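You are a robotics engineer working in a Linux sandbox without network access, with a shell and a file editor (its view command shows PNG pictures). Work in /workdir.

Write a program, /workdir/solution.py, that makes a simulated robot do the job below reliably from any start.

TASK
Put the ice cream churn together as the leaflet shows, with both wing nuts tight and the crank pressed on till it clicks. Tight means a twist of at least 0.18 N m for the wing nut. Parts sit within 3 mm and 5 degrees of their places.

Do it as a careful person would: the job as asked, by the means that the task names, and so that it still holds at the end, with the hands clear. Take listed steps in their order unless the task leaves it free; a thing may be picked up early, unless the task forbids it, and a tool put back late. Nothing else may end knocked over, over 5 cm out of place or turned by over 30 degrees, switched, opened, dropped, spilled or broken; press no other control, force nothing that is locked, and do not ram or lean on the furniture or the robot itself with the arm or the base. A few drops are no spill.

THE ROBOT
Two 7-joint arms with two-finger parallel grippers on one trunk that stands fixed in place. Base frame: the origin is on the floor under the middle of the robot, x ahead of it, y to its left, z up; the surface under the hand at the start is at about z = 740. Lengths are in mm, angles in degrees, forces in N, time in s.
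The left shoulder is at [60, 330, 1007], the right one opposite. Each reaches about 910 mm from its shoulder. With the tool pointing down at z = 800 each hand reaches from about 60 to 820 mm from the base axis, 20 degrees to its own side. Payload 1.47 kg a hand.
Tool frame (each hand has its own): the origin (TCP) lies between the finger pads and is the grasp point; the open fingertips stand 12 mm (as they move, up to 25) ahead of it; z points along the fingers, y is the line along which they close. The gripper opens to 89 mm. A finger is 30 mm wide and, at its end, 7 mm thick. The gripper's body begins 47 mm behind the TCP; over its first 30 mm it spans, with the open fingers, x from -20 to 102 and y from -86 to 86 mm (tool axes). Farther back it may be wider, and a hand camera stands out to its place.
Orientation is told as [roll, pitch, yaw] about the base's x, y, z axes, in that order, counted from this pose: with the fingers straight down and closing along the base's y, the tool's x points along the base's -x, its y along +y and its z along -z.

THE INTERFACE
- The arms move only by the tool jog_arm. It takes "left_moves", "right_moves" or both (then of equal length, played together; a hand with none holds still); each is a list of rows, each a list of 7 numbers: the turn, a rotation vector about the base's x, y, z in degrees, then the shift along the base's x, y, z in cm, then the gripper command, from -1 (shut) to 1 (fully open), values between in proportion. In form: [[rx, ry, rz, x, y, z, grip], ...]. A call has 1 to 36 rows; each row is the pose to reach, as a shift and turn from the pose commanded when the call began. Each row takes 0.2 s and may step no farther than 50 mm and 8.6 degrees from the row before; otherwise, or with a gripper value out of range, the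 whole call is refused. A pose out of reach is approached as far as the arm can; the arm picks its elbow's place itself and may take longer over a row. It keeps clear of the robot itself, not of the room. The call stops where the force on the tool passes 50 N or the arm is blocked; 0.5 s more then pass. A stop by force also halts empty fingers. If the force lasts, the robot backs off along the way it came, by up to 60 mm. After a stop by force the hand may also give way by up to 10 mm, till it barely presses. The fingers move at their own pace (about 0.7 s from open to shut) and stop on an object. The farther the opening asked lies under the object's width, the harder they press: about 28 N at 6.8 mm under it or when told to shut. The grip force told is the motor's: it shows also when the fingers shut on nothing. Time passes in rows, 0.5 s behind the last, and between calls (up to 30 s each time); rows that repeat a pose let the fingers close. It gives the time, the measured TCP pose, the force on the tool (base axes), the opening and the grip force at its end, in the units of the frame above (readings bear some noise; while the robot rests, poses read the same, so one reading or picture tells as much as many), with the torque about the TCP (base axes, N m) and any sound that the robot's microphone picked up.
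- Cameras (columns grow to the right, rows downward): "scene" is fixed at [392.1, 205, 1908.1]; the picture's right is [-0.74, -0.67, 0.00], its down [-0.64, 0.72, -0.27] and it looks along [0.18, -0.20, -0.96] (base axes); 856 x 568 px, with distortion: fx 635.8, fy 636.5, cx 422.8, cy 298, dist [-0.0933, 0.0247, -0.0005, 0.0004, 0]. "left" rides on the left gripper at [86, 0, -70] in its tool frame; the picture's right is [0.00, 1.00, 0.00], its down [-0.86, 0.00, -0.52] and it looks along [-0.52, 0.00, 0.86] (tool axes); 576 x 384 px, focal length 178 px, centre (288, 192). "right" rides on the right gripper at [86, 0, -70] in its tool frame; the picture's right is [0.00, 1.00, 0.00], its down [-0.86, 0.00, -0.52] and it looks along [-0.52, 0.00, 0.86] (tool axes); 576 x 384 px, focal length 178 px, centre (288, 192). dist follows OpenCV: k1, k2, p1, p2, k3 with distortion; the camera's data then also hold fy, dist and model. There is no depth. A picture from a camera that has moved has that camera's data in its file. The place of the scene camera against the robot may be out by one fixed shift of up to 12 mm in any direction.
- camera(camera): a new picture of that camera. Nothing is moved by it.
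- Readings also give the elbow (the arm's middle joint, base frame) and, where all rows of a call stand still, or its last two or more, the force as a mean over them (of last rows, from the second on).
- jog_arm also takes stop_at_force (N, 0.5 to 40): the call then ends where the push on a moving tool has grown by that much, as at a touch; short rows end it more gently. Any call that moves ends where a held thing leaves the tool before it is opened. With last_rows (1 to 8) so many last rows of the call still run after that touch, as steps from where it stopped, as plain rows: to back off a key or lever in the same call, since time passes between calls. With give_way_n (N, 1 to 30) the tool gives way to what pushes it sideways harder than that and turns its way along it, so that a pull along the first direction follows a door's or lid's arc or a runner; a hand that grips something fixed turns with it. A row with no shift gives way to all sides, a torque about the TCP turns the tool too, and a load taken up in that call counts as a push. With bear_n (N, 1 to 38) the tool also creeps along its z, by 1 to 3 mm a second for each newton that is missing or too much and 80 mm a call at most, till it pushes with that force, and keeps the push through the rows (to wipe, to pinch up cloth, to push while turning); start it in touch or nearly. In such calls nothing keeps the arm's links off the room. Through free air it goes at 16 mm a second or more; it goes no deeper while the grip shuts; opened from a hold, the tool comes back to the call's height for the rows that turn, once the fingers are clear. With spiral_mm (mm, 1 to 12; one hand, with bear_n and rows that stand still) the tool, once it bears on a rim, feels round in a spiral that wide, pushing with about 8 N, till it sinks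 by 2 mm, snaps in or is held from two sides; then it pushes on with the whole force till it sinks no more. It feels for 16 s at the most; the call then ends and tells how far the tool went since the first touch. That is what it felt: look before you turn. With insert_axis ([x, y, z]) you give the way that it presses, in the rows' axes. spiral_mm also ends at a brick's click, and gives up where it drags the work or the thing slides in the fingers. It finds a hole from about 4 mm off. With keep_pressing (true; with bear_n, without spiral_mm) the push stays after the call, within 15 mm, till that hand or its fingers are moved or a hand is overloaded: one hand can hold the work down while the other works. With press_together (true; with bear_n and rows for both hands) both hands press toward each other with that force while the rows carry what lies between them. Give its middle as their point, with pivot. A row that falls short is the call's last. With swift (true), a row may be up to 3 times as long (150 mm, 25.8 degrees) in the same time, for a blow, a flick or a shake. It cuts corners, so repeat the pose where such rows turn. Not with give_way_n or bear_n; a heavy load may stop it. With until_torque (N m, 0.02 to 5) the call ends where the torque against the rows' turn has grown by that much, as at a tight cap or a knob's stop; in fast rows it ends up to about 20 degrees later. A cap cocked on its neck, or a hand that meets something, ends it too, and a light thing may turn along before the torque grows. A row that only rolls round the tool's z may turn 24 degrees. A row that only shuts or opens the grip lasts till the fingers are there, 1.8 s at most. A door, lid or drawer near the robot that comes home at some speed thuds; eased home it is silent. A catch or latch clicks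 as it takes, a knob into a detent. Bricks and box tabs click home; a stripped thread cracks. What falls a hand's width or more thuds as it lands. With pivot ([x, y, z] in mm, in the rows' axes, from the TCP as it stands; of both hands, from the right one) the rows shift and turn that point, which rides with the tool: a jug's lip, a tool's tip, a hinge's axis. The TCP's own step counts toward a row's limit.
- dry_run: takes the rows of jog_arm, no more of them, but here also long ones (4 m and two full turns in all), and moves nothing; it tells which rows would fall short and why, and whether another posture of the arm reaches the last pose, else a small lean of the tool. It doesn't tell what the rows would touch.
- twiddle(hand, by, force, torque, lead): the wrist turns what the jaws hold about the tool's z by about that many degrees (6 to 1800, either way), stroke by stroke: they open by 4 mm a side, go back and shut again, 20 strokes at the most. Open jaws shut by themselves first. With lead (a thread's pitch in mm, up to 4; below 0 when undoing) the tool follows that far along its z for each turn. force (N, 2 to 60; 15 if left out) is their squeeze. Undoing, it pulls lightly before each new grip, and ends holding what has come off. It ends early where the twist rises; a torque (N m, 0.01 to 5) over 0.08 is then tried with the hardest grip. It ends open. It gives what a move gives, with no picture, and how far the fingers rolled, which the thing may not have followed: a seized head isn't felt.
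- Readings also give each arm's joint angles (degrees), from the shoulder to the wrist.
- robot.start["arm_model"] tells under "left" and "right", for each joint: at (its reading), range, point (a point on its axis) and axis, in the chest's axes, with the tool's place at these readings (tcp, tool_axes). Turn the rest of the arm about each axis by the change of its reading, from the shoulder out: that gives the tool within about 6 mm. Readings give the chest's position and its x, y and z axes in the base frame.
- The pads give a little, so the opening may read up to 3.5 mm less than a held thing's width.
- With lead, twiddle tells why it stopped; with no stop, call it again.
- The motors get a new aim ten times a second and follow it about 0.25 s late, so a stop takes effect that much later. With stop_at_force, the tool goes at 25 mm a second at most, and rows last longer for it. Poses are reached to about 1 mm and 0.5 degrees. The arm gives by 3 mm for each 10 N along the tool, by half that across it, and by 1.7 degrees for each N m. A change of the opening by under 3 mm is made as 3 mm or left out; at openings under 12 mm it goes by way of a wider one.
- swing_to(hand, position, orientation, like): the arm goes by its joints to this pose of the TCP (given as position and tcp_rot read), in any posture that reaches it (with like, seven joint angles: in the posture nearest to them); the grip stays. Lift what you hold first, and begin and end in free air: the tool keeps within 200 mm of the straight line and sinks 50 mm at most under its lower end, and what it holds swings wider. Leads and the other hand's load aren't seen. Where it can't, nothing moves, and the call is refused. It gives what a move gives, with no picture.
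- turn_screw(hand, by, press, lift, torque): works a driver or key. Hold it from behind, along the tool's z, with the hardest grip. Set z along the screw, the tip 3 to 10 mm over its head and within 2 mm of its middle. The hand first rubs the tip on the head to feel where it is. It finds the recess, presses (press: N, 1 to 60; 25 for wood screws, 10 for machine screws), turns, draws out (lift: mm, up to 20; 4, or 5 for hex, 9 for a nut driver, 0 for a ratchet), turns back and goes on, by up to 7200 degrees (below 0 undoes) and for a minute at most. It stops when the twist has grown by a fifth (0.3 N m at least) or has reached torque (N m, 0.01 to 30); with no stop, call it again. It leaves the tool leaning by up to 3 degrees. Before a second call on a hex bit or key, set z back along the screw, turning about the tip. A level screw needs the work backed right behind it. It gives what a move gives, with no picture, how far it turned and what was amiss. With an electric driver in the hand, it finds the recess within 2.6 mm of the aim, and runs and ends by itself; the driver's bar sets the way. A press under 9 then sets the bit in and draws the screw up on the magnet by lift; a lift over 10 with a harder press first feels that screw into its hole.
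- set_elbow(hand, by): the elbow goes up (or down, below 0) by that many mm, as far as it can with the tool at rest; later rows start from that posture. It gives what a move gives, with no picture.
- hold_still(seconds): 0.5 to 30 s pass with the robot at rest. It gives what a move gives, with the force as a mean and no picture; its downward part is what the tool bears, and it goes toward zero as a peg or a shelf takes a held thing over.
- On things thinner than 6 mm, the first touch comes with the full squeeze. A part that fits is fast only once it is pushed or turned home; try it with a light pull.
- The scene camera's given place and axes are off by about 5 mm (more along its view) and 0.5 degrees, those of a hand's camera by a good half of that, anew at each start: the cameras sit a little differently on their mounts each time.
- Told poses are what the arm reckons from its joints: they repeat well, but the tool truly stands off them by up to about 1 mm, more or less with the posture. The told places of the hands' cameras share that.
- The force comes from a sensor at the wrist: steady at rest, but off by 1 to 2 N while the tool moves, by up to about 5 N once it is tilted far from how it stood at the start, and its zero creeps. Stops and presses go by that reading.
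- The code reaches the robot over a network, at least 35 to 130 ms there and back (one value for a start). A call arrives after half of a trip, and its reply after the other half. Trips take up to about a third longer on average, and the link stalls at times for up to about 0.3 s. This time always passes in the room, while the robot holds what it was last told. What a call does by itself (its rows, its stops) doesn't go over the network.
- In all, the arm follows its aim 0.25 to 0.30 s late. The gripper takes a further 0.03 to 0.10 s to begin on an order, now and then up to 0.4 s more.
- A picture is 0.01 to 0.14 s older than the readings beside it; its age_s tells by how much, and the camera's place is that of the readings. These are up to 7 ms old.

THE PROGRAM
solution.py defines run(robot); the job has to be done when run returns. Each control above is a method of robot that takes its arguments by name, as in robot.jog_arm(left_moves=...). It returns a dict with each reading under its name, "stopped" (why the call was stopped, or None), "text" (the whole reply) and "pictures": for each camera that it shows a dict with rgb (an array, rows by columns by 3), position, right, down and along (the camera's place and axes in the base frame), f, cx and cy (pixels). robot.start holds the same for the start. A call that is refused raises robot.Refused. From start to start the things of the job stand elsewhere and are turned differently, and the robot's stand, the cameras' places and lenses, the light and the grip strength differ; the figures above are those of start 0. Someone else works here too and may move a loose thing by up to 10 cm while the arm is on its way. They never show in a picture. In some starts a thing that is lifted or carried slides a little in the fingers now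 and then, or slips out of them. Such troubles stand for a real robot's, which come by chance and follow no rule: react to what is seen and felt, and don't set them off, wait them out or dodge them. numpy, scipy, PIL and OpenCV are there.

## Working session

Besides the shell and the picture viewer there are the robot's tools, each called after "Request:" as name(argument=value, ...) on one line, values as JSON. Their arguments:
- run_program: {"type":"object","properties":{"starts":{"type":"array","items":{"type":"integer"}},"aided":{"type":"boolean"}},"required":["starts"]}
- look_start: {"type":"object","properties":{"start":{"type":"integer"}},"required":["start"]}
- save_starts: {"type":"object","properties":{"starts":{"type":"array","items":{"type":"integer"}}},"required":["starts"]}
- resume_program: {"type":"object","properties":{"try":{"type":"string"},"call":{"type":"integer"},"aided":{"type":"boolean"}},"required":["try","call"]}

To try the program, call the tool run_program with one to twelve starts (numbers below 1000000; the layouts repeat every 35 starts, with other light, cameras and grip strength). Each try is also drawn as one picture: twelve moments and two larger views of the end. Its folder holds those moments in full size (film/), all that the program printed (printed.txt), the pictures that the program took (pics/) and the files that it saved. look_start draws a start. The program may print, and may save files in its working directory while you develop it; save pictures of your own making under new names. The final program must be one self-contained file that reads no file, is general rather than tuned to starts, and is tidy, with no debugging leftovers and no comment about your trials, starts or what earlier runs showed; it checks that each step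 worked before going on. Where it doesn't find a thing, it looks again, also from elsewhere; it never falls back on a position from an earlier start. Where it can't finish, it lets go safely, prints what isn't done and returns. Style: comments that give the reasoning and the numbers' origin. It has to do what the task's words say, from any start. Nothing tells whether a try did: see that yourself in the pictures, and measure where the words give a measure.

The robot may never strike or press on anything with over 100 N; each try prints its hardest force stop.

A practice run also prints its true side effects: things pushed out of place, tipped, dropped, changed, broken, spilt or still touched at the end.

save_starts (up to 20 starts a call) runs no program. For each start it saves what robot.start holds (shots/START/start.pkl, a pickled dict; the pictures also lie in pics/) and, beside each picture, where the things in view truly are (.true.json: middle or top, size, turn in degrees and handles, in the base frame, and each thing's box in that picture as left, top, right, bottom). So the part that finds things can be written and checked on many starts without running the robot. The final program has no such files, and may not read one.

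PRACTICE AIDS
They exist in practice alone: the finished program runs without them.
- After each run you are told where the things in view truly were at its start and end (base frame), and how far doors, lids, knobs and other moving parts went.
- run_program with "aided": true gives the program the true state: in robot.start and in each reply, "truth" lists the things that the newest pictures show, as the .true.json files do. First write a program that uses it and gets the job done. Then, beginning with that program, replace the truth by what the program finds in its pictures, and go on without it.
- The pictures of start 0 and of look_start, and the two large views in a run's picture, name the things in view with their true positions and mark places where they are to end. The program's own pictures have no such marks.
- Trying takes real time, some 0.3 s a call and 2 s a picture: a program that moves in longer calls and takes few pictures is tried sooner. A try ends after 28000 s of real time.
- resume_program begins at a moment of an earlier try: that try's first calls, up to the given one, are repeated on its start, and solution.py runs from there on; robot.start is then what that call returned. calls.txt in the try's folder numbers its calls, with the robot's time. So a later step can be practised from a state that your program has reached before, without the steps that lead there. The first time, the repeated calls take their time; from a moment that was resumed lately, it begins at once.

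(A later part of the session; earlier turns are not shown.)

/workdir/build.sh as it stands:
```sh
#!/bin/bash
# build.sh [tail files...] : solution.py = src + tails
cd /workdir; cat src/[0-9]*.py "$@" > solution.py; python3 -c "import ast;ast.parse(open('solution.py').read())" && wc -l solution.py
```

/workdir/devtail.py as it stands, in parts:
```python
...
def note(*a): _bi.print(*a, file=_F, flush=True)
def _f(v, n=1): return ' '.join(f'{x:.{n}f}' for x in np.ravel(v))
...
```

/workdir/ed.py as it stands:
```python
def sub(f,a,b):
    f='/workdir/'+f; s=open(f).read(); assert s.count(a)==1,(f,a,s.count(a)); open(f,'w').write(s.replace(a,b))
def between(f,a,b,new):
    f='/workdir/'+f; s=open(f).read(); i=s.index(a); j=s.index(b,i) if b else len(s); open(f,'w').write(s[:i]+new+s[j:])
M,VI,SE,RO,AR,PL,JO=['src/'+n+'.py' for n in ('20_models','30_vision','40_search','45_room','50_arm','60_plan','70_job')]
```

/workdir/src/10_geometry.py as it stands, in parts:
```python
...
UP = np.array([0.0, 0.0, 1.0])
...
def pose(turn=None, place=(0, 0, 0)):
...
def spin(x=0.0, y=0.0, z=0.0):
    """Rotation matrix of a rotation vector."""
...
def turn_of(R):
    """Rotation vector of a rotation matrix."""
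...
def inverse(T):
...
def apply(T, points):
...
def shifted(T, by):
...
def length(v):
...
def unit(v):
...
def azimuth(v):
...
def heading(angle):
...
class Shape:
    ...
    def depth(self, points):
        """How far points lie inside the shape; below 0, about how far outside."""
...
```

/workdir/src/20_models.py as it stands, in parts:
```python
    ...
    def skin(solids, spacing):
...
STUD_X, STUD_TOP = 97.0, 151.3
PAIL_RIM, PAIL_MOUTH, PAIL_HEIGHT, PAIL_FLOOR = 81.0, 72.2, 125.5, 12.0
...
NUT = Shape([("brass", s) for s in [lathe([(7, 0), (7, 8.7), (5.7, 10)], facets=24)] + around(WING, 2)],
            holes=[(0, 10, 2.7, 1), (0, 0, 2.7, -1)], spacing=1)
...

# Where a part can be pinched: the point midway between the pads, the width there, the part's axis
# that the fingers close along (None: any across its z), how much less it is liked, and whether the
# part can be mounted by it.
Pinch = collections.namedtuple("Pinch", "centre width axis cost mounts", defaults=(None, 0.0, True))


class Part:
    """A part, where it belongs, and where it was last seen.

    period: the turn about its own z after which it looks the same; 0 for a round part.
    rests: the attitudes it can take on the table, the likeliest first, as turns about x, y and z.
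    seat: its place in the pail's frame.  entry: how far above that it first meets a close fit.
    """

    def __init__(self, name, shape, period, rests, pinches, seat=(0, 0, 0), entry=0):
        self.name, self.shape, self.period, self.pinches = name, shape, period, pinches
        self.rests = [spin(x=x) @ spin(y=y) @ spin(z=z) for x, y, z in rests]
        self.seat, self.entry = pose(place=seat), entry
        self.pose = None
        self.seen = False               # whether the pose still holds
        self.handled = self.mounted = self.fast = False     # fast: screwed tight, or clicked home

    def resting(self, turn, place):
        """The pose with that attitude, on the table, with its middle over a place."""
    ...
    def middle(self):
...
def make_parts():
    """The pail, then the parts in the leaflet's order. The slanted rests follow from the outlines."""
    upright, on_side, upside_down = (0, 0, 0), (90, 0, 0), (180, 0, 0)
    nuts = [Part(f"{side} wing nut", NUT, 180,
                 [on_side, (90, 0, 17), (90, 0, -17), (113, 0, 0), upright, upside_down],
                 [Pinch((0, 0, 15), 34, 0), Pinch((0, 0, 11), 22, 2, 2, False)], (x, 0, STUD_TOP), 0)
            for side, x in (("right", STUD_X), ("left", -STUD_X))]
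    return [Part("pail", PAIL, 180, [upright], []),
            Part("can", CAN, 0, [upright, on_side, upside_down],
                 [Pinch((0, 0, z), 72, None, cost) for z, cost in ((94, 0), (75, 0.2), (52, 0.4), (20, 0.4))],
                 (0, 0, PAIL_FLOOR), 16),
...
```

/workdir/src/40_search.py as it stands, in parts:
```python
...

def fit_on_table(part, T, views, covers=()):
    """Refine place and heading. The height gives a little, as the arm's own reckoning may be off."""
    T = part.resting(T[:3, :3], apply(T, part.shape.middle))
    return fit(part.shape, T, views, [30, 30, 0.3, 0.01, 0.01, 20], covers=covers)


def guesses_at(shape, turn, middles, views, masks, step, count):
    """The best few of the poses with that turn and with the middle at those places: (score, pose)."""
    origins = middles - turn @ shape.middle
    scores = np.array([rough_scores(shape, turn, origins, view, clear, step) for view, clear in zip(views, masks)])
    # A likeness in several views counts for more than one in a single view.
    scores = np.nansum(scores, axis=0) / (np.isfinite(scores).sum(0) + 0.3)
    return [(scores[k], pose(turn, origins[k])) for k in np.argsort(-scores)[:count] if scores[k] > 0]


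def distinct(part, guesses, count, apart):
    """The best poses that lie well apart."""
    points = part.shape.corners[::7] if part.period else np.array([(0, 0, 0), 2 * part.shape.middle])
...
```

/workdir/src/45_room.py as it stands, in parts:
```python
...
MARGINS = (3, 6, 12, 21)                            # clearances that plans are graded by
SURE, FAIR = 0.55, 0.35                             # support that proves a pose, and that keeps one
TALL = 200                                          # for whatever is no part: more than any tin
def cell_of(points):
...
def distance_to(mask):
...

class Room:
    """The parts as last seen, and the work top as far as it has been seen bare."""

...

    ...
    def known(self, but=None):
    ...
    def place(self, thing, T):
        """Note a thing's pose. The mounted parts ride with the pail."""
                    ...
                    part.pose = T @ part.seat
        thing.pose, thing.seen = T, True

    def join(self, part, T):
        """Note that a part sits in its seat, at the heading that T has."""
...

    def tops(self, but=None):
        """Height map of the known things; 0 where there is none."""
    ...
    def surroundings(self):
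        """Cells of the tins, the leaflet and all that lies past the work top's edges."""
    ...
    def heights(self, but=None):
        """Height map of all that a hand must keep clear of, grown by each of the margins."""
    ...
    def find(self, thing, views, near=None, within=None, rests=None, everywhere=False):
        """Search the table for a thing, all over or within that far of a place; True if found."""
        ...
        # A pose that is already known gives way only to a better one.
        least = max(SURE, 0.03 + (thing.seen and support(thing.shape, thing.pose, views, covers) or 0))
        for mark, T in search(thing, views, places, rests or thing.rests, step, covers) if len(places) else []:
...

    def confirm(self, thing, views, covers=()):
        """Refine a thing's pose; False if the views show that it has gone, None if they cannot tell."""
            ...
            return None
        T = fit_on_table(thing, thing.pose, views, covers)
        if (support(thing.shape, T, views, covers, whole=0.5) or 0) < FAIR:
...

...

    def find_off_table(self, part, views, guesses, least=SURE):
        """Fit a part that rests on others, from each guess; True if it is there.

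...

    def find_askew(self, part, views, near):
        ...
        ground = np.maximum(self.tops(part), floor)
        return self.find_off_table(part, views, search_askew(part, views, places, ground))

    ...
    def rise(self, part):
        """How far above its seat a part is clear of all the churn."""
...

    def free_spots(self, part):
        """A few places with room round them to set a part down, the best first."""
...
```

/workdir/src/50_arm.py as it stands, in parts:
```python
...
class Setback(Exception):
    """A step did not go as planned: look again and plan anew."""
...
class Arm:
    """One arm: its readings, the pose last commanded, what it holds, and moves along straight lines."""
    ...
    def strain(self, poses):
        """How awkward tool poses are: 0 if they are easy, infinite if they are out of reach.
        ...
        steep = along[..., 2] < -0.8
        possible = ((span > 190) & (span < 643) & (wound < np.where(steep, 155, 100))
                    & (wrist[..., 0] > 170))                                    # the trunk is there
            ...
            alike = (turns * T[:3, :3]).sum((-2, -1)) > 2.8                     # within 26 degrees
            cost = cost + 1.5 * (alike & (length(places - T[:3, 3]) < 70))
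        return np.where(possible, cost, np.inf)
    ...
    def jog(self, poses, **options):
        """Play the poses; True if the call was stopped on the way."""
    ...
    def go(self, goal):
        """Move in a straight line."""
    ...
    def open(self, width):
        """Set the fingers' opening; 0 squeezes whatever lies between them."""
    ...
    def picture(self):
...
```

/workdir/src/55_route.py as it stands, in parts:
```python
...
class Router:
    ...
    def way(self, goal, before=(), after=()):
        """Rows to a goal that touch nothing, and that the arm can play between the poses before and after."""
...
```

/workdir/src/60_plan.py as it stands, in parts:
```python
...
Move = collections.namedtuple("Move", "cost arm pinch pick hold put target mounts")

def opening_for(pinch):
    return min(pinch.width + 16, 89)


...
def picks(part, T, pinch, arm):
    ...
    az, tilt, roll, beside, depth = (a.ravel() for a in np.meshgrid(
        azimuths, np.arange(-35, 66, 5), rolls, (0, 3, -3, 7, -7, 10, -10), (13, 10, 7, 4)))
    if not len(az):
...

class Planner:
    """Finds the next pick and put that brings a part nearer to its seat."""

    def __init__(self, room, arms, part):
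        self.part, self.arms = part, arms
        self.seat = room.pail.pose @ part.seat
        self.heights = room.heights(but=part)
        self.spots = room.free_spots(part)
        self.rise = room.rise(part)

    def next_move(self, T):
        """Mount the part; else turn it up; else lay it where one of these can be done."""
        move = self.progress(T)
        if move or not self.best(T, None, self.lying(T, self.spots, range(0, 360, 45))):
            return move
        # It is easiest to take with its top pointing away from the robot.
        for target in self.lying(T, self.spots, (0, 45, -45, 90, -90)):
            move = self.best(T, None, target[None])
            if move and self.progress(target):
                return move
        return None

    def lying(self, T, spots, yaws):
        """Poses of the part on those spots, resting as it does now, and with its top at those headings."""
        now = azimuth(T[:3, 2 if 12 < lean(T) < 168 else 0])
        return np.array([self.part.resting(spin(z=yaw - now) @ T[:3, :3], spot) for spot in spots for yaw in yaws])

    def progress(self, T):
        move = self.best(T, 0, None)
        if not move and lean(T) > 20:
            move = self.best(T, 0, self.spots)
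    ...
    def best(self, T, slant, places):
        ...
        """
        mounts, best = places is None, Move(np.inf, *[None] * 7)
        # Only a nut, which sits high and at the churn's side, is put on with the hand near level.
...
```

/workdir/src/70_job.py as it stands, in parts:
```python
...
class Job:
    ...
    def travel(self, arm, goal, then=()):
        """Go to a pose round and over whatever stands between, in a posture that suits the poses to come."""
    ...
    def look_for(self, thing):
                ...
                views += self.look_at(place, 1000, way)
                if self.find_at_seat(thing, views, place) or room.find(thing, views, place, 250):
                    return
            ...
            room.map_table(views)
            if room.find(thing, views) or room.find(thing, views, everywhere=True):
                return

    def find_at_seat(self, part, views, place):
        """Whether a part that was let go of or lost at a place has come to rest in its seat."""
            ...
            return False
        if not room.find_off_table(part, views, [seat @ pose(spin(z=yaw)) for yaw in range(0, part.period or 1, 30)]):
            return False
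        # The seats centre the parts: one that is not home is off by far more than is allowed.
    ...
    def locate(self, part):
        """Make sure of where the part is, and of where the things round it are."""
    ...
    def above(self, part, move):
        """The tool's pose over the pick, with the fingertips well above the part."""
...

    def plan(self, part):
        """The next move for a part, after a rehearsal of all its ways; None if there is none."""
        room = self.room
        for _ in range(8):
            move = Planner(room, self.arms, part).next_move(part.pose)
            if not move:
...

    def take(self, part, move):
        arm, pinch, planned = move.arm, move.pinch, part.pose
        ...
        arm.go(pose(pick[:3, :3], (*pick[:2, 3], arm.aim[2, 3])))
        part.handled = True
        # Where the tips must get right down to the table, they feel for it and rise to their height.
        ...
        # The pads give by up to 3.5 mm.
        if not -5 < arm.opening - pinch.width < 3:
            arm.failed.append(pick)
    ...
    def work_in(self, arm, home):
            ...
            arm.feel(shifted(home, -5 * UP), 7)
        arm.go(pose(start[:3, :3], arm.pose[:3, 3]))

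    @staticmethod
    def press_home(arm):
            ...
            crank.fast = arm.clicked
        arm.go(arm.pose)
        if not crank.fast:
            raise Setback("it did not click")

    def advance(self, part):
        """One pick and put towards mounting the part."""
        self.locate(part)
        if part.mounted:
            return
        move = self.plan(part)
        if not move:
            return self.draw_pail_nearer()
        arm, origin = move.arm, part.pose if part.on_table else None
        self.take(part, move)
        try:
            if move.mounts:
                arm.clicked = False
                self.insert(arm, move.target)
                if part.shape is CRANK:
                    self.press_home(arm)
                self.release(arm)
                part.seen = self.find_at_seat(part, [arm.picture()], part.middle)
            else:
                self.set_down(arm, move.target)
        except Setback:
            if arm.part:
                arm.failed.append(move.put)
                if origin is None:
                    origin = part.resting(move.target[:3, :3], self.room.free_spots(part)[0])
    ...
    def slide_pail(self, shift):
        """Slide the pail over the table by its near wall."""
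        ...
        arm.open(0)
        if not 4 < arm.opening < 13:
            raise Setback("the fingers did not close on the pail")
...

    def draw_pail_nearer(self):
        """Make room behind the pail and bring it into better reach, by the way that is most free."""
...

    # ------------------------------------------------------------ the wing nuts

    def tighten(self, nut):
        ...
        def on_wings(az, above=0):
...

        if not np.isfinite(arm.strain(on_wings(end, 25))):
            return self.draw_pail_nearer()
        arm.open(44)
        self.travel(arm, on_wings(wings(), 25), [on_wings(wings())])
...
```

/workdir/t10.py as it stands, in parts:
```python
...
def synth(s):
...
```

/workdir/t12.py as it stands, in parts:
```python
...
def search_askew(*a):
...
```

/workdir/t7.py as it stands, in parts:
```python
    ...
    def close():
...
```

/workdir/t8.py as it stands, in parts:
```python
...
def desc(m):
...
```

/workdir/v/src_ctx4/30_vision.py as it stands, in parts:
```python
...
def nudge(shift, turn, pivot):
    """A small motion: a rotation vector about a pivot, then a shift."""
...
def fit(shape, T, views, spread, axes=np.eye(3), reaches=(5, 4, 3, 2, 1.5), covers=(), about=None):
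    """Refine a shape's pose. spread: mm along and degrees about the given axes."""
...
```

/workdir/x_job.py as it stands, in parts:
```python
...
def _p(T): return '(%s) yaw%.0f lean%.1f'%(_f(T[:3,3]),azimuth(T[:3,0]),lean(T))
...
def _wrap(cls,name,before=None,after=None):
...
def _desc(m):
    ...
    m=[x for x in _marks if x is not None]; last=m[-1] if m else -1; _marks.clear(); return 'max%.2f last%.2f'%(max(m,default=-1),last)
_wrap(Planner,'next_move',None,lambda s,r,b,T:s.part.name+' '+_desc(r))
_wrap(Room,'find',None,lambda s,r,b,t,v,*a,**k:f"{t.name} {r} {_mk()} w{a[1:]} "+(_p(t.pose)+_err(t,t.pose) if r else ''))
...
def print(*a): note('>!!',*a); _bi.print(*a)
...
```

```bash
cd /workdir; cat t10.py | head -30; cp -r src v/src_ctx6a; python3 - <<'E'
from ed import *
# ---- models: tilt limit of a pinch
sub(M,'''# that the fingers close along (None: any across its z), how much less it is liked, and whether the
# part can be mounted by it.
Pinch = collections.namedtuple("Pinch", "centre width axis cost mounts", defaults=(None, 0.0, True))''',
'''# that the fingers close along (None: any across its z), how much less it is liked, whether the part
# can be mounted by it, and the hand's greatest tilt (a pad must span both wings of a nut).
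Pinch = collections.namedtuple("Pinch", "centre width axis cost mounts tilt", defaults=(None, 0.0, True, 65))''')
sub(M,"Pinch((0, 0, 11), 22, 2, 2, False)]","Pinch((0, 0, 11), 22, 2, 2, False, 10)]")
sub(PL,"azimuths, np.arange(-35, 66, 5), rolls,","azimuths, np.arange(-min(pinch.tilt, 35), pinch.tilt + 1, 5), rolls,\n       ")
sub(M,'''        self.handled = self.mounted''','''        self.misses = 0                 # searches in vain since it was last found
        self.handled = self.mounted''')
# ---- rest snapping
between(SE,"def fit_on_table(","def guesses_at(",'''def fit_on_table(part, T, views, covers=()):
    """Refine place and heading. The height gives a little, as the arm's own reckoning may be off."""
    T = part.resting(T[:3, :3], apply(T, part.shape.middle))
    return fit(part.shape, T, views, [30, 30, 0.3, 0.01, 0.01, 20], covers=covers)


def settle(part, T, views, covers=()):
    """The same for a part that may have rocked: let it tip freely, then lay it on the nearest rest."""
    if sum(rest[2] @ T[2, :3] > 0.87 for rest in part.rests) > 1:           # within 30 degrees
        T = fit(part.shape, T, views, [30, 30, 0.3, 12, 12, 20], covers=covers)
        rest = max(part.rests, key=lambda rest: rest[2] @ T[2, :3])
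        turn = spin(z=turn_of(T[:3, :3] @ rest.T)[2]) @ rest
        T = part.resting(turn, apply(T, part.shape.middle))
    return fit_on_table(part, T, views, covers)


''')
sub(RO,"T = fit_on_table(thing, thing.pose, views, covers)","T = settle(thing, thing.pose, views, covers)")
E
grep -n "rests" src/*.py | cut -c1-140
```

```text
# planner on all layouts, synthetic surroundings
from t8 import *
import json,glob,os
def truth(s):
    T=[]
    for f in glob.glob(f'shots/{s}/**/*.true.json',recursive=True):
        U=json.load(open(f)); U=U if isinstance(U,list) else U.get('things',U)
        for t in U:
            if not any(t['name']==u['name'] and length(np.subtract(t['centre'],u['centre']))<10 for u in T): T.append(t)
    return T
if not os.path.exists('v/bare.npy'):
    room,_=setup(46); np.save('v/bare.npy',~room.surroundings())
BARE=np.load('v/bare.npy')
def synth(s):
    T=truth(s); room=Room(); used=[]; T.sort(key=lambda t:t['centre'][1])
    tin={'wafer tin':(60,560),'toffee tin':(60,-560),'sprinkle crock':(280,-345),'cone tin':(270,-520)}
    if not any(t['name']=='ice cream pail' for t in T):
        for t in T:
            if t['name'] in tin: T.append(dict(name='ice cream pail',centre=[*np.subtract(t['centre'][:2],tin[t['name']]),816],yaw=-90,tilt=0)); break
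    if not any(t['name']=='ice cream pail' for t in T):
        t=min([t for t in T if t['name'] not in SHAPES and t['centre'][1]>400],key=lambda t:t['centre'][0],default=None)
        u=min([t for t in T if t['name'] not in SHAPES and t['centre'][1]<-400],key=lambda t:t['centre'][0],default=None)
        c=np.subtract(t['centre'][:2],(60,560)) if t and t['centre'][0]<800 else np.subtract(u['centre'][:2],(60,-560)) if u and u['centre'][0]<800 else None
        if c is None: return None,None
        T.append(dict(name='ice cream pail',centre=[*c,816],yaw=-90,tilt=0))
    for p in room.things:
        for t in T:
            if SHAPES.get(t['name']) is p.shape and t not in used and p.pose is None: room.place(p,true_pose(t)); used.append(t)
    d=np.rint((room.pail.pose[:2,3]-(605,-100))/CELL).astype(int); room.bare=np.roll(BARE,d,(0,1))
    return room,[Arm(R,s) for s in('left','right')]
src/20_models.py:99:    rests: the attitudes it can take on the table, the likeliest first, as turns about x, y and z.
src/20_models.py:103:    def __init__(self, name, shape, period, rests, pinches, seat=(0, 0, 0), entry=0):
src/20_models.py:105:        self.rests = [spin(x=x) @ spin(y=y) @ spin(z=z) for x, y, z in rests]
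src/20_models.py:132:    """The pail, then the parts in the leaflet's order. The slanted rests follow from the outlines."""
src/40_search.py:101:    if sum(rest[2] @ T[2, :3] > 0.87 for rest in part.rests) > 1:           # within 30 degrees
src/40_search.py:103:        rest = max(part.rests, key=lambda rest: rest[2] @ T[2, :3])
src/40_search.py:130:def search(part, views, places, rests, step, covers):
src/40_search.py:134:    for rest in rests:
src/45_room.py:116:    def find(self, thing, views, near=None, within=None, rests=None, everywhere=False):
src/45_room.py:125:        for mark, T in search(thing, views, places, rests or thing.rests, step, covers) if len(places) else []:
src/45_room.py:152:        """Fit a part that rests on others, from each guess; True if it is there.
src/70_job.py:89:            room.find(thing, views, rests=thing.rests[:1])
```

```bash
cd /workdir; python3 - <<'E'
from ed import *
between(PL,"class Planner:","    def lying(self",'''class Planner:
    """Finds the next pick and put for a part. An easy one costs 2 to 8; none dearer than limit is taken."""

    def __init__(self, room, arms, part, limit=11):
        self.part, self.arms, self.limit = part, arms, limit
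        self.seat = room.pail.pose @ part.seat
        self.heights = room.heights(but=part)
        self.spots = room.free_spots(part)
        self.rise = room.rise(part)

    def next_move(self):
        """Mount the part or turn it up; where that is hard, first lay it where it is easier."""
        T = self.part.pose
        best = self.progress(T)
        cost = best.cost if best else np.inf
        if cost < 8 or not self.aside():
            return best
        # It is easiest to take with its top pointing away from the robot.
        carries = [self.best(T, None, target[None]) for target in self.lying(T, self.spots, (0, 45, -45, 90, -90))]
        chains = ((carry, self.progress(carry.target)) for carry in sorted(filter(None, carries), key=lambda m: m.cost))
        for carry, then in itertools.islice((chain for chain in chains if chain[1]), 6):
            if carry.cost + then.cost + 1 < cost:
                best, cost = carry, carry.cost + then.cost + 1
        return best

    def aside(self):
        """Lay the part on a free spot, resting as it does now."""
        return self.best(self.part.pose, None, self.lying(self.part.pose, self.spots, range(0, 360, 45)))

''')
sub(PL,"Move(np.inf, *[None] * 7)","Move(self.limit, *[None] * 7)")
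sub(AR,"cost = cost + 1.5 * (alike","cost = cost + 2.0 * (alike")
sub(AR,"np.where(steep, 155, 100)","np.where(steep, 150, 100)")
# ---- room
sub(RO,'''    def join(self''','''    @contextlib.contextmanager
    def supposing(self, thing, T):
        """For a while, take a thing to be somewhere else. The work top under it is bare."""
        self.bare |= distance_to(ndimage.binary_fill_holes(self.tops() > 0)) <= 6
        kept = thing.pose
        self.place(thing, T)
        try:
            yield
        finally:
            self.place(thing, kept)

    def join(self''')
sub(RO,"thing.pose, thing.seen = T, True\n","thing.pose, thing.seen, thing.misses = T, True, 0\n")
sub(RO,"SURE, FAIR = 0.55, 0.35 ","SURE, FAIR = 0.52, 0.35 ")
sub(RO,"least = max(SURE, 0.03","least = max(proof(thing), 0.03")
sub(RO,'''class Room:''','''def proof(thing):
    """The support that is taken as a find: the longer a thing is missing, the less is worth a closer look."""
    return max(SURE - 0.04 * thing.misses, FAIR + 0.05)


class Room:''')
sub(RO,"def find_off_table(self, part, views, guesses, least=SURE):","def find_off_table(self, part, views, guesses, least):")
sub(RO,"search_askew(part, views, places, ground))","search_askew(part, views, places, ground), proof(part))")
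# ---- job
sub(JO,'''if self.find_at_seat(thing, views, place) or room''','''if self.find_at_seat(thing, views, place, proof(thing)) or room''')
sub(JO,'''            if room.find(thing, views) or room.find(thing, views, everywhere=True):
                return
''','''            if room.find(thing, views) or room.find(thing, views, everywhere=True):
                return
            thing.misses += 1
''')
sub(JO,"def find_at_seat(self, part, views, place):","def find_at_seat(self, part, views, place, least):")
sub(JO,'''        if not room.find_off_table(part, views, [seat @ pose(spin(z=yaw)) for yaw in range(0, part.period or 1, 30)]):
''','''        guesses = [seat @ pose(spin(z=yaw)) for yaw in range(0, part.period or 1, 30)]
        if not room.find_off_table(part, views, guesses, least):
''')
sub(JO,'''    def plan(self, part):
        """The next move for a part, after a rehearsal of all its ways; None if there is none."""''','''    def plan(self, part, choose, **limit):
        """The move that a planner chooses, after a rehearsal of all its ways; None if there is none."""''')
sub(JO,"move = Planner(room, self.arms, part).next_move(part.pose)","move = choose(Planner(room, self.arms, part, **limit))")
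between(JO,"    def take(self, part, move):","        part.handled = True",'''    def hover(self, part, move):
        """Look at the part from over the pick. Returns the pick as corrected; None if it no longer suits."""
        arm, planned = move.arm, part.pose
        arm.open(opening_for(move.pinch))
        self.travel(arm, self.above(part, move), [move.pick])
        part.seen = self.room.confirm(part, [arm.picture()]) is not False
        if not part.seen:
            raise Setback("it has been moved")
        centre = apply(planned, move.pinch.centre)
        shift, turn = apply(part.pose, move.pinch.centre) - centre, turn_of(part.pose[:3, :3] @ planned[:3, :3].T)
        if not part.period:
            turn = np.degrees(np.cross(planned[:3, 2], part.pose[:3, 2]))
        return nudge(shift, turn[2] * UP, centre) @ move.pick if max(length(shift), length(turn[:2])) < 7 else None

    def take(self, part, arm, pinch, pick):
        arm.go(pose(pick[:3, :3], (*pick[:2, 3], arm.aim[2, 3])))
''')
sub(JO,"        arm.go(pose(start[:3, :3], arm.pose[:3, 3]))\n","        arm.jog([pose(start[:3, :3], arm.pose[:3, 3])])\n")
sub(JO,"        arm.go(arm.pose)\n        if not crank.fast","        arm.jog([arm.pose])\n        if not crank.fast")
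between(JO,"    def advance(self, part):","        try:\n            if move.mounts:",'''    def advance(self, part):
        """One step towards mounting the part: an easy move, else more room for one, else any move."""
        self.locate(part)
        if not (part.mounted or self.carry(part, Planner.next_move)
                or self.make_way(part, lambda: Planner(self.room, self.arms, part).next_move())
                or self.carry(part, Planner.next_move, limit=40)):
            raise Setback("there is no way to reach it")

    def carry(self, part, choose, **limit):
        """One pick and put; False if the planner has none."""
        for _ in range(3):
            move = self.plan(part, choose, **limit)
            if not move:
                return False
            pick = self.hover(part, move)
            if pick is not None:
                self.take(part, move.arm, move.pinch, pick)
                self.put(part, move)
                return True
        raise Setback("it keeps moving")

    def put(self, part, move):
        arm, origin = move.arm, part.pose if part.on_table else None
''')
sub(JO,'''                part.seen = self.find_at_seat(part, [arm.picture()], part.middle)''','''                # It was felt to go in, so the picture need only bear that out.
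                part.seen = self.find_at_seat(part, [arm.picture()], part.middle, FAIR)''')
sub(JO,"if not 4 < arm.opening < 13:","if not 4 < arm.opening < 18:                # the wall is 9 mm thick, curved and slanted")
between(JO,"    def draw_pail_nearer(self):","    # ------------------------------------------------------------ the wing nuts",'''    def make_way(self, part, helps):
        """Move a neighbour of the part, or the pail, so that helps() holds; False if neither would do."""
        room, pail = self.room, self.room.pail
        for other in room.parts:
            if (other.seen and not other.mounted and other is not part
                    and length(other.middle - part.middle) < other.shape.radius + 200):
                with room.supposing(other, shifted(other.pose, -2000 * UP)):
                    worth = helps()
                if worth and self.carry(other, Planner.aside):
                    return True
        near = length((part.middle - pail.middle)[:2]) < 330
        for distance, angle in itertools.product((40, 80, 120), (180, 145, 215, 110, 250, 0) if near else (180,)):
            shift = distance * heading(angle) - self.drawn
            if length(shift) > 15 and room.pail_may_slide(shift):
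                with room.supposing(pail, shifted(pail.pose, shift)):
                    worth = helps()
                if worth:
                    self.slide_pail(shift)
                    return True
        return False

''')
sub(RO,'''    def free_spots(self''','''    def pail_may_slide(self, shift):
        """Whether the pail keeps clear of the surroundings, and shoves no part, on that way."""
        centres = np.linspace(self.pail.pose[:3, 3], self.pail.pose[:3, 3] + shift, 5)
        gaps = np.full(5, 200.0)
        for part in self.parts:
            if part.seen and part.on_table:
                corners = apply(part.pose, part.shape.corners)
                gaps = np.minimum(gaps, length((corners - centres[:, None])[..., :2]).min(1))
        return gaps.min() > min(gaps[0] - 1, PAIL_RIM) and distance_to(self.surroundings())[cell_of(centres[-1])] > 125

    def free_spots(self''')
sub(JO,'''        if not np.isfinite(arm.strain(on_wings(end, 25))):
            return self.draw_pail_nearer()
''','''        def in_reach():
            return np.isfinite(arm.strain(on_wings(end, 25)))

        if not in_reach() and self.make_way(nut, in_reach):
            return
''')
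E
cat > t16.py <<'E'
# Monte-Carlo: planner on fallen / displaced parts
from t10 import *
Arm.reaches=lambda s,p:len(p)
def one(seed):
    cv2.setNumThreads(1); rg=np.random.default_rng(seed)
    while True:
        s=int(rg.integers(35)); room,arms=synth(s)
        if room is not None and all(p.pose is not None for p in room.parts): break
    k=KS[seed%len(KS)]; p=room.parts[k]
    for q in room.parts[:k]: room.join(q,room.pail.pose@q.seat)
    room.bare|=distance_to(ndimage.binary_fill_holes(room.tops()>0))<=6
    sur=distance_to(room.surroundings()); c0=p.middle[:2]; pc=room.pail.pose[:2,3]
    while True:
        c=c0+rg.normal(0,55,2) if rg.random()<.5 else pc+rg.uniform(80,200)*heading(rg.uniform(0,360))[:2]
        ri=int(rg.integers(len(p.rests))) if rg.random()<.5 else {0:1,1:1,2:0,3:0,4:3,5:3,6:0}[k]
        T=p.resting(spin(z=rg.uniform(0,360))@p.rests[ri],c); sk=apply(T,p.shape.skin[::5])
        if sur[cell_of(sk)].min()>0 and all(S.depth(apply(inverse(P),sk)).max()<0 for S,P in room.known(p)): break
    room.place(p,T); t0=time.time()
    job=Job(R); job.room=room; job.arms=arms; job.park=lambda a:None; ev=[]
    for a in arms: a.aim=a.home; a.wound=0
    def slide(sh): ev.append('slide%s'%sh[:2].round()); room.place(room.pail,shifted(room.pail.pose,sh)); job.drawn+=sh
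    def carry(q,choose,**lim):
        m=job.plan(q,choose,**lim)
        if not m: return False
        ev.append(('' if q is p else q.name+':')+desc(m)); q.pose=m.target
        if m.mounts: room.join(q,m.target)
        return True
    job.slide_pail=slide; job.carry=carry; job.locate=lambda p:None
    try:
        for _ in range(6):
            if not p.mounted: job.advance(p)
    except Setback as e: ev.append('FAIL')
    return f"{seed} L{s} {p.name[:6]} r{ri} {c.round()} rel{(c-pc).round()} top{azimuth(T[:3,2]):.0f} {time.time()-t0:.0f}s {'ok' if p.mounted else 'BAD'} "+' ; '.join(ev)
KS=[0,1,2,3,4,5,6]
if __name__=='__main__':
    seeds=range(int(sys.argv[2]),int(sys.argv[3])) if sys.argv[1]=='r' else map(int,sys.argv[1:])
    for r in Pool(2).imap_unordered(one,seeds): print(r,flush=True)
E
OMP_NUM_THREADS=1 timeout 560 python3 t16.py r 0 70 > v/mc1.txt 2>&1; wc -l v/mc1.txt; cut -c1-230 v/mc1.txt | grep -E "BAD|slide|:|Error|File"
```

```text
55 v/mc1.txt
5 L23 left w r4 [623.  38.] rel[-32. 138.] top0 2s ok slide[-40.   0.] ; l M c6.3 az48 t-25>az60 t-25 px-7 d4.0 w34
11 L4 right  r0 [ 827. -323.] rel[ 172. -273.] top-116 4s BAD FAIL
12 L21 left w r1 [649.  43.] rel[44. 93.] top-7 7s ok slide[-33. -23.] ; r lean90@448,168 c7.6 az83 t-5>az90 t-5 px-0 d5.1 w22 ; l M c5.3 az0 t-0>az-2 t90 px0 d6.4 w34
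18 L31 right  r3 [704. 156.] rel[99. 56.] top113 9s ok slide[-40.   0.] ; l lean113@434,-126 c7.6 az23 t-0>az-90 t-0 px-3 d5.7 w22 ; r lean90@433,-126 c3.9 az-0 t-5>az-0 t18 px-3 d2.6 w34 ; r M c2.2 az-0 t-0>az30 t90 px0 d6.4 w34
19 L20 left w r2 [760.  92.] rel[105.  42.] top169 4s BAD FAIL
17 L25 bridge r4 [ 614. -224.] rel[   9. -324.] top77 58s BAD FAIL
32 L30 right  r3 [600.  62.] rel[-55. 112.] top-100 3s ok slide[-14. -38.] ; l lean90@529,54 c7.4 az-100 t25>az0 t48 px-10 d2.3 w34 ; r M c2.8 az0 t-0>az60 t90 px0 d6.4 w34
37 L5 lid r2 [579. -84.] rel[-26. -84.] top72 141s ok slide[-33.  23.] ; r lean90@516,-195 c6.0 az72 t65>az-0 t65 px3 d10.0 w82 ; r lean0@528,-195 c2.4 az-0 t-25>az20 t65 px-10 d10.0 w28 ; r M c2.7 az16 t5>az56 t5 px-0 d7.0 w28
39 L17 right  r3 [622.  90.] rel[-33.  90.] top-165 2s ok slide[80.  0.] ; r lean90@551,93 c5.4 az15 t25>az15 t2 px-10 d2.3 w34 ; l M c4.2 az-165 t-0>az0 t90 px0 d6.4 w34
40 L19 left w r3 [835.  21.] rel[180.  71.] top-118 3s BAD FAIL
53 L0 right  r0 [764. -49.] rel[109. -49.] top-155 5s ok slide[-80.   0.] ; r lean90@457,239 c4.6 az25 t20>az135 t20 px-7 d4.0 w34 ; l M c2.4 az-45 t-0>az-0 t90 px0 d6.4 w34
54 L10 left w r3 [690.  57.] rel[ 85. -43.] top81 3s ok slide[-80.   0.] ; r lean90@529,-189 c5.7 az81 t25>az1 t48 px-10 d2.3 w34 ; r M c2.6 az1 t-0>az-15 t90 px0 d6.4 w34
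```

```bash
cd /workdir
pgrep -fa t16 | head -3; cut -c1-200 v/mc1.txt | grep -vE "BAD|slide" | sort -k3,3 | awk '{print}' | cut -c1-190
```

```text
10 L33 bridge r0 [ 566. -337.] rel[ -39. -237.] top0 1s ok r M c1.8 az-41 t-0>az0 t-0 px0 d10.0 w54
24 L13 bridge r0 [ 399. -217.] rel[-256. -217.] top0 1s ok l M c2.1 az-65 t10>az0 t10 px-0 d7.0 w54
3 L28 bridge r0 [ 573. -380.] rel[ -32. -430.] top0 1s ok r M c2.6 az66 t-0>az0 t-0 px0 d10.0 w54
31 L19 bridge r0 [ 735. -400.] rel[  80. -350.] top0 1s ok r M c2.5 az-76 t5>az-0 t5 px-0 d7.0 w54
45 L32 bridge r2 [479. -84.] rel[-126. -134.] top-70 3s ok l lean0@525,390 c3.3 az-70 t-25>az10 t65 px-10 d13.0 w54 ; l M c1.7 az4 t-0>az0 t-0 px-0 d10.0 w54
52 L33 bridge r0 [ 619. -415.] rel[  14. -315.] top0 1s ok r M c2.0 az53 t-0>az0 t-0 px0 d10.0 w54
0 L29 can r1 [711.  83.] rel[106. 183.] top-121 4s ok l lean0@432,12 c4.3 az-121 t-30>az-41 t60 px-0 d7.0 w72 ; r M c1.3 az43 t5>az39 t5 px-0 d13.0 w72
14 L5 can r1 [370. 127.] rel[-235.  127.] top107 1s ok l M c6.1 az-73 t65>az-132 t-25 px-0 d10.0 w72
21 L10 can r1 [745. 188.] rel[140.  88.] top-97 6s ok l lean0@486,-231 c5.5 az-97 t-30>az-37 t60 px-0 d7.0 w72 ; l M c1.4 az-53 t10>az-46 t10 px-0 d13.0 w72
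28 L23 can r2 [823. -65.] rel[168.  35.] top29 96s ok r lean180@591,153 c3.0 az49 t30>az21 t30 px-0 d13.0 w72 ; l lean90@485,89 c2.0 az-48 t-25>az-8 t65 px0 d13.0 w72 ; l lean0@537,81 c1.9 a
35 L11 can r1 [443.  63.] rel[-162.  163.] top73 2s ok l M c6.1 az-107 t65>az180 t-25 px0 d10.0 w72
42 L22 can r1 [741.  41.] rel[136.  91.] top-176 64s ok l lean90@495,482 c2.8 az4 t25>az90 t25 px-3 d13.0 w72 ; l lean0@441,-171 c2.6 az-90 t-20>az-50 t70 px0 d13.0 w72 ; r M c1.3 az23 t5>az
49 L1 can r0 [720.  79.] rel[ 65. 179.] top0 3s ok l M c2.6 az9 t20>az-42 t20 px-0 d13.0 w72
7 L33 can r1 [632.  71.] rel[ 27. 171.] top-136 6s ok l lean0@573,132 c6.9 az-136 t-30>az-18 t60 px3 d7.0 w72 ; r M c1.4 az42 t10>az48 t10 px-0 d13.0 w72
13 L31 crank r3 [592. 277.] rel[-13. 177.] top-19 21s ok l lean157@420,91 c3.0 az-19 t5>az-90 t5 px0 d7.0 w24 ; r lean90@540,-106 c2.9 az90 t35>az-10 t-32 px0 d13.0 w24 ; l lean0@459,1 c3.4 
20 L31 crank r1 [ 623. -128.] rel[  18. -228.] top0 5s ok l M c4.9 az-11 t10>az-127 t10 px-0 d7.0 w24
27 L0 crank r0 [ 742. -272.] rel[  87. -272.] top-166 4s ok r lean0@553,-168 c4.2 az14 t60>az14 t-30 px-7 d9.3 w24 ; r M c4.1 az14 t10>az-0 t10 px-0 d7.0 w24
34 L2 crank r0 [ 419. -125.] rel[-186.  -25.] top-122 6s ok l lean0@429,36 c5.2 az-122 t-25>az-102 t65 px3 d7.1 w24 ; r M c3.8 az78 t5>az0 t5 px0 d7.0 w24
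41 L23 crank r0 [574.  29.] rel[-81. 129.] top174 5s ok l lean0@543,175 c4.2 az-6 t60>az-6 t-30 px-7 d9.3 w24 ; r M c4.0 az61 t10>az68 t10 px-3 d7.0 w24
48 L4 crank r0 [ 607. -183.] rel[ -48. -133.] top-139 3s ok r lean0@552,-209 c4.3 az41 t55>az1 t-35 px-7 d8.7 w24 ; r M c3.7 az1 t5>az0 t5 px-0 d7.0 w24
55 L33 crank r1 [781. -20.] rel[176.  80.] top0 57s ok l lean0@519,133 c2.8 az-69 t45>az-16 t45 px-0 d13.0 w24 ; r M c3.8 az30 t-0>az30 t-0 px-3 d7.0 w24
6 L15 crank r2 [ 694. -125.] rel[  39. -175.] top165 37s ok r lean90@457,-68 c4.4 az-15 t20>az90 t20 px-3 d7.8 w24 ; l lean0@524,-59 c3.6 az-90 t-25>az-10 t65 px3 d7.1 w24 ; l M c3.9 az-10 t
1 L16 dasher r1 [787. 223.] rel[132. 123.] top-42 25s ok l lean90@447,384 c1.9 az-42 t30>az0 t30 px0 d13.0 w12 ; l lean0@525,294 c1.8 az0 t-20>az40 t70 px-0 d13.0 w12 ; l M c1.2 az-19 t5>az-
15 L32 dasher r1 [742.  -3.] rel[137. -53.] top-130 21s ok r lean90@420,-165 c3.0 az50 t20>az90 t20 px3 d12.3 w12 ; r lean0@420,168 c2.4 az-90 t-20>az50 t70 px0 d13.0 w12 ; l M c1.0 az-24 t5
22 L12 dasher r0 [522. 385.] rel[-183.  385.] top0 2s ok l M c1.6 az7 t25>az-30 t25 px-3 d10.0 w12
29 L32 dasher r0 [591. 192.] rel[-14. 142.] top0 1s ok l M c1.8 az-75 t5>az8 t5 px-0 d13.0 w12
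36 L13 dasher r1 [709. 332.] rel[ 54. 332.] top94 25s ok l lean90@498,324 c2.0 az94 t15>az-0 t15 px3 d13.0 w12 ; l lean0@615,246 c1.6 az-0 t-20>az-40 t70 px0 d13.0 w12 ; l M c1.4 az-24 t15>a
43 L17 dasher r1 [683. 271.] rel[ 28. 271.] top-9 9s ok l lean90@357,333 c1.0 az-9 t5>az-0 t5 px0 d13.0 w12 ; l lean0@450,6 c1.7 az-0 t-20>az-40 t70 px-0 d13.0 w12 ; r M c1.4 az41 t15>az36 t
50 L25 dasher r1 [621. 296.] rel[ 16. 196.] top-67 22s ok l lean90@456,339 c2.6 az-67 t20>az0 t20 px3 d13.0 w12 ; l lean0@615,354 c1.8 az-0 t-20>az40 t70 px0 d13.0 w12 ; l M c1.0 az-13 t5>az
8 L25 dasher r0 [742. 462.] rel[137. 362.] top0 1s ok l M c1.5 az-4 t15>az-1 t15 px-0 d10.0 w12
26 L30 left w r3 [576.  37.] rel[-79.  87.] top107 5s ok r lean90@448,119 c8.1 az107 t-25>az7 t-2 px10 d2.3 w34 ; l M c2.3 az7 t-0>az-15 t90 px-0 d6.4 w34
33 L30 left w r3 [650. 139.] rel[ -5. 189.] top39 1s ok l lean90@538,144 c4.3 az39 t-5>az-1 t18 px-3 d2.6 w34 ; l M c2.2 az-1 t-0>az-15 t90 px-0 d6.4 w34
47 L25 left w r3 [713. 182.] rel[108.  82.] top25 4s ok l lean90@511,-66 c5.6 az25 t-5>az-15 t18 px-3 d2.6 w34 ; l M c2.2 az-15 t-0>az-15 t90 px-0 d6.4 w34
16 L18 lid r0 [431. 194.] rel[-224.  194.] top0 5s ok l M c2.9 az-20 t5>az-43 t5 px-0 d7.0 w28
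2 L29 lid r0 [452.  35.] rel[-153.  135.] top0 5s ok r M c2.7 az43 t5>az36 t5 px3 d7.0 w28
23 L1 lid r2 [ 515. -119.] rel[-140.  -19.] top59 8s ok r lean0@528,171 c6.1 az59 t-25>az43 t65 px-10 d4.0 w28 ; r M c2.7 az47 t5>az42 t5 px0 d7.0 w28
30 L8 lid r0 [434. -10.] rel[-221.  140.] top0 5s ok r M c2.7 az41 t5>az-2 t5 px0 d7.0 w28
44 L23 lid r0 [406.  69.] rel[-249.  169.] top0 7s ok r M c2.7 az49 t5>az40 t5 px0 d7.0 w28
51 L13 lid r0 [446. 259.] rel[-209.  259.] top0 4s ok l M c2.9 az-10 t5>az-43 t5 px0 d7.0 w28
9 L14 lid r0 [354.   9.] rel[-251.  -41.] top0 5s ok l M c2.7 az-48 t5>az-47 t5 px0 d7.0 w28
25 L17 right  r0 [ 354. -376.] rel[-301. -376.] top-20 1s ok r M c2.7 az-20 t-0>az15 t90 px0 d6.4 w34
4 L25 right  r3 [777. 196.] rel[172.  96.] top46 5s ok l lean113@587,-120 c7.3 az46 t10>az0 t10 px-3 d2.1 w34 ; r lean90@511,-69 c3.8 az0 t-5>az0 t18 px-3 d2.6 w34 ; r M c2.2 az0 t-0>az30 t9
46 L17 right  r3 [ 368. -211.] rel[-287. -211.] top-59 2s ok l lean90@529,210 c4.0 az-59 t-5>az1 t18 px-3 d2.6 w34 ; l M c2.3 az1 t-0>az-0 t90 px0 d6.4 w34
```

```bash
cd /workdir; python3 - <<'E'
from ed import *
between(M,"# Where a part can be pinched","class Part:",'''# Where a part can be pinched: the point midway between the pads, the width there, the part's axis
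# that the fingers close along (None: any across its z), how much less it is liked, whether the part
# can be mounted by it, the hand's greatest tilt, and how much farther the fingers may close.
Pinch = collections.namedtuple("Pinch", "centre width axis cost mounts tilt slack",
                               defaults=(None, 0.0, True, 65, 0))


''')
sub(M,'''                 [Pinch((0, 0, 15), 34, 0), Pinch((0, 0, 11), 22, 2, 2, False, 10)], (x, 0, STUD_TOP), 0)
''','''                 # The corner of a tilted pad passes between the wings and holds the hub.
                 [Pinch((0, 0, 15), 34, 0), Pinch((0, 0, 11), 22, 2, 2, False, 10),
                  Pinch((0, 0, 11), 22, 2, 4, False, 45, 12)], (x, 0, STUD_TOP), 0)
''')
sub(JO,"if not -5 < arm.opening - pinch.width < 3:","if not -5 - pinch.slack < arm.opening - pinch.width < 3:")
between(JO,"    def advance(self, part):","    def carry(self",'''    def advance(self, part):
        """One step towards mounting the part: an easy move or room for one; failing that, a hard one."""
        self.locate(part)
        for limit in (EASY, HARD):
            if (part.mounted or self.carry(part, Planner.next_move, limit)
                    or self.make_way(part, lambda: Planner(self.room, self.arms, part, limit).next_move())):
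                return
        raise Setback("there is no way to reach it")

''')
sub(JO,"def carry(self, part, choose, **limit):","def carry(self, part, choose, limit):")
sub(JO,"self.plan(part, choose, **limit)\n","self.plan(part, choose, limit)\n")
sub(JO,"def plan(self, part, choose, **limit):","def plan(self, part, choose, limit):")
sub(JO,"part, **limit))","part, limit))")
sub(JO,"self.carry(other, Planner.aside)","self.carry(other, Planner.aside, EASY)")
sub(PL,'''    """Finds the next pick and put for a part. An easy one costs 2 to 8; none dearer than limit is taken."""

    def __init__(self, room, arms, part, limit=11):''','''    """Finds the next pick and put for a part, at a cost under the limit."""

    def __init__(self, room, arms, part, limit):''')
sub(PL,'''

def opening_for''','''EASY, HARD = 11, 40                 # limits of its cost; a move in the open costs 2 to 6


def opening_for''')
s=open('t16.py').read().replace("def carry(q,choose,**lim)","def carry(q,choose,lim)").replace("choose,**lim)","choose,lim)"); open('t16.py','w').write(s)
s=open('x_job.py').read()
s=s.replace("_wrap(Planner,'next_move',None,lambda s,r,b,T:s.part.name+' '+_desc(r))","_wrap(Job,'plan',None,lambda s,r,b,p,c,l:f'{p.name} L{l} '+_desc(r))\n_wrap(Job,'make_way',None,lambda s,r,b,*a:str(r))\n_wrap(Job,'hover',None,lambda s,r,b,p,m:f'{r is not None} roll{np.degrees(np.arcsin(p.pose[2,0])):.0f} '+_p(p.pose))")
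open('x_job.py','w').write(s)
E
cat > x_drop.py <<'E'
# dev: let go of parts over the churn once each, to practise the recovery
_rg=[None]; _dropped=set(); _ins=Job.insert
def _insert(s,arm,target):
    part=arm.part
    if _rg[0] is None: _rg[0]=np.random.default_rng(int(abs(sum(s.robot.start['left_position']))*10)+_SALT)
    rg=_rg[0]
    if part.name not in _dropped:
        _dropped.add(part.name)
        if rg.random()<_PROB.get(part.name,0):
            away=unit((arm.aim[:3,3]-target[:3,3])*(1,1,0)); r=rg.uniform(5,110)
            if part.shape is NUT: away=unit((target[:3,3]-s.room.pail.pose[:3,3])*(1,1,0))@spin(z=rg.uniform(-70,70)); r=rg.uniform(2,40)
            s.travel(arm,shifted(target@inverse(arm.hold),(s.room.rise(part)+rg.uniform(5,25))*UP+r*away))
            note('> DROP',part.name,_f(r*away,0))
            arm.part=None; part.pose,part.seen=arm.pose@arm.hold,False
            arm.open(min(arm.opening+25,89)); raise Setback('DROP')
    return _ins(s,arm,target)
Job.insert=_insert
_SALT=0; _PROB={'can':.5,'dasher':.6,'lid':.6,'bridge':.6,'crank':.7,'left wing nut':.6}
E
./build.sh devtail.py x_job.py x_drop.py; OMP_NUM_THREADS=1 timeout 500 python3 t16.py 11 19 40 37 2>&1 | cut -c1-250
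```

```text
2041 solution.py
11 L4 right  r0 [ 827. -323.] rel[ 172. -273.] top-116 3s ok r lean90@514,231 c8.8 az-26 t35>az90 t35 px-10 d4.5 w22 ; l M c2.3 az0 t-0>az-0 t90 px0 d6.4 w34
19 L20 left w r2 [760.  92.] rel[105.  42.] top169 5s ok slide[-80.   0.] ; r lean90@553,-236 c10.9 az79 t45>az-45 t45 px-10 d4.2 w22 ; r M c5.5 az45 t-0>az2 t90 px0 d6.4 w34
40 L19 left w r3 [835.  21.] rel[180.  71.] top-118 6s ok l lean113@518,238 c27.6 az-28 t35>az45 t35 px-10 d3.5 w22 ; l lean90@538,145 c4.2 az-45 t-5>az-5 t18 px-3 d2.6 w34 ; l M c2.2 az-5 t-0>az-15 t90 px0 d6.4 w34
37 L5 lid r2 [579. -84.] rel[-26. -84.] top72 107s ok slide[-33.  23.] ; r lean90@516,-195 c6.0 az72 t65>az-0 t65 px3 d10.0 w82 ; r lean0@528,-195 c2.4 az-0 t-25>az20 t65 px-10 d10.0 w28 ; r M c2.7 az16 t5>az56 t5 px-0 d7.0 w28
```

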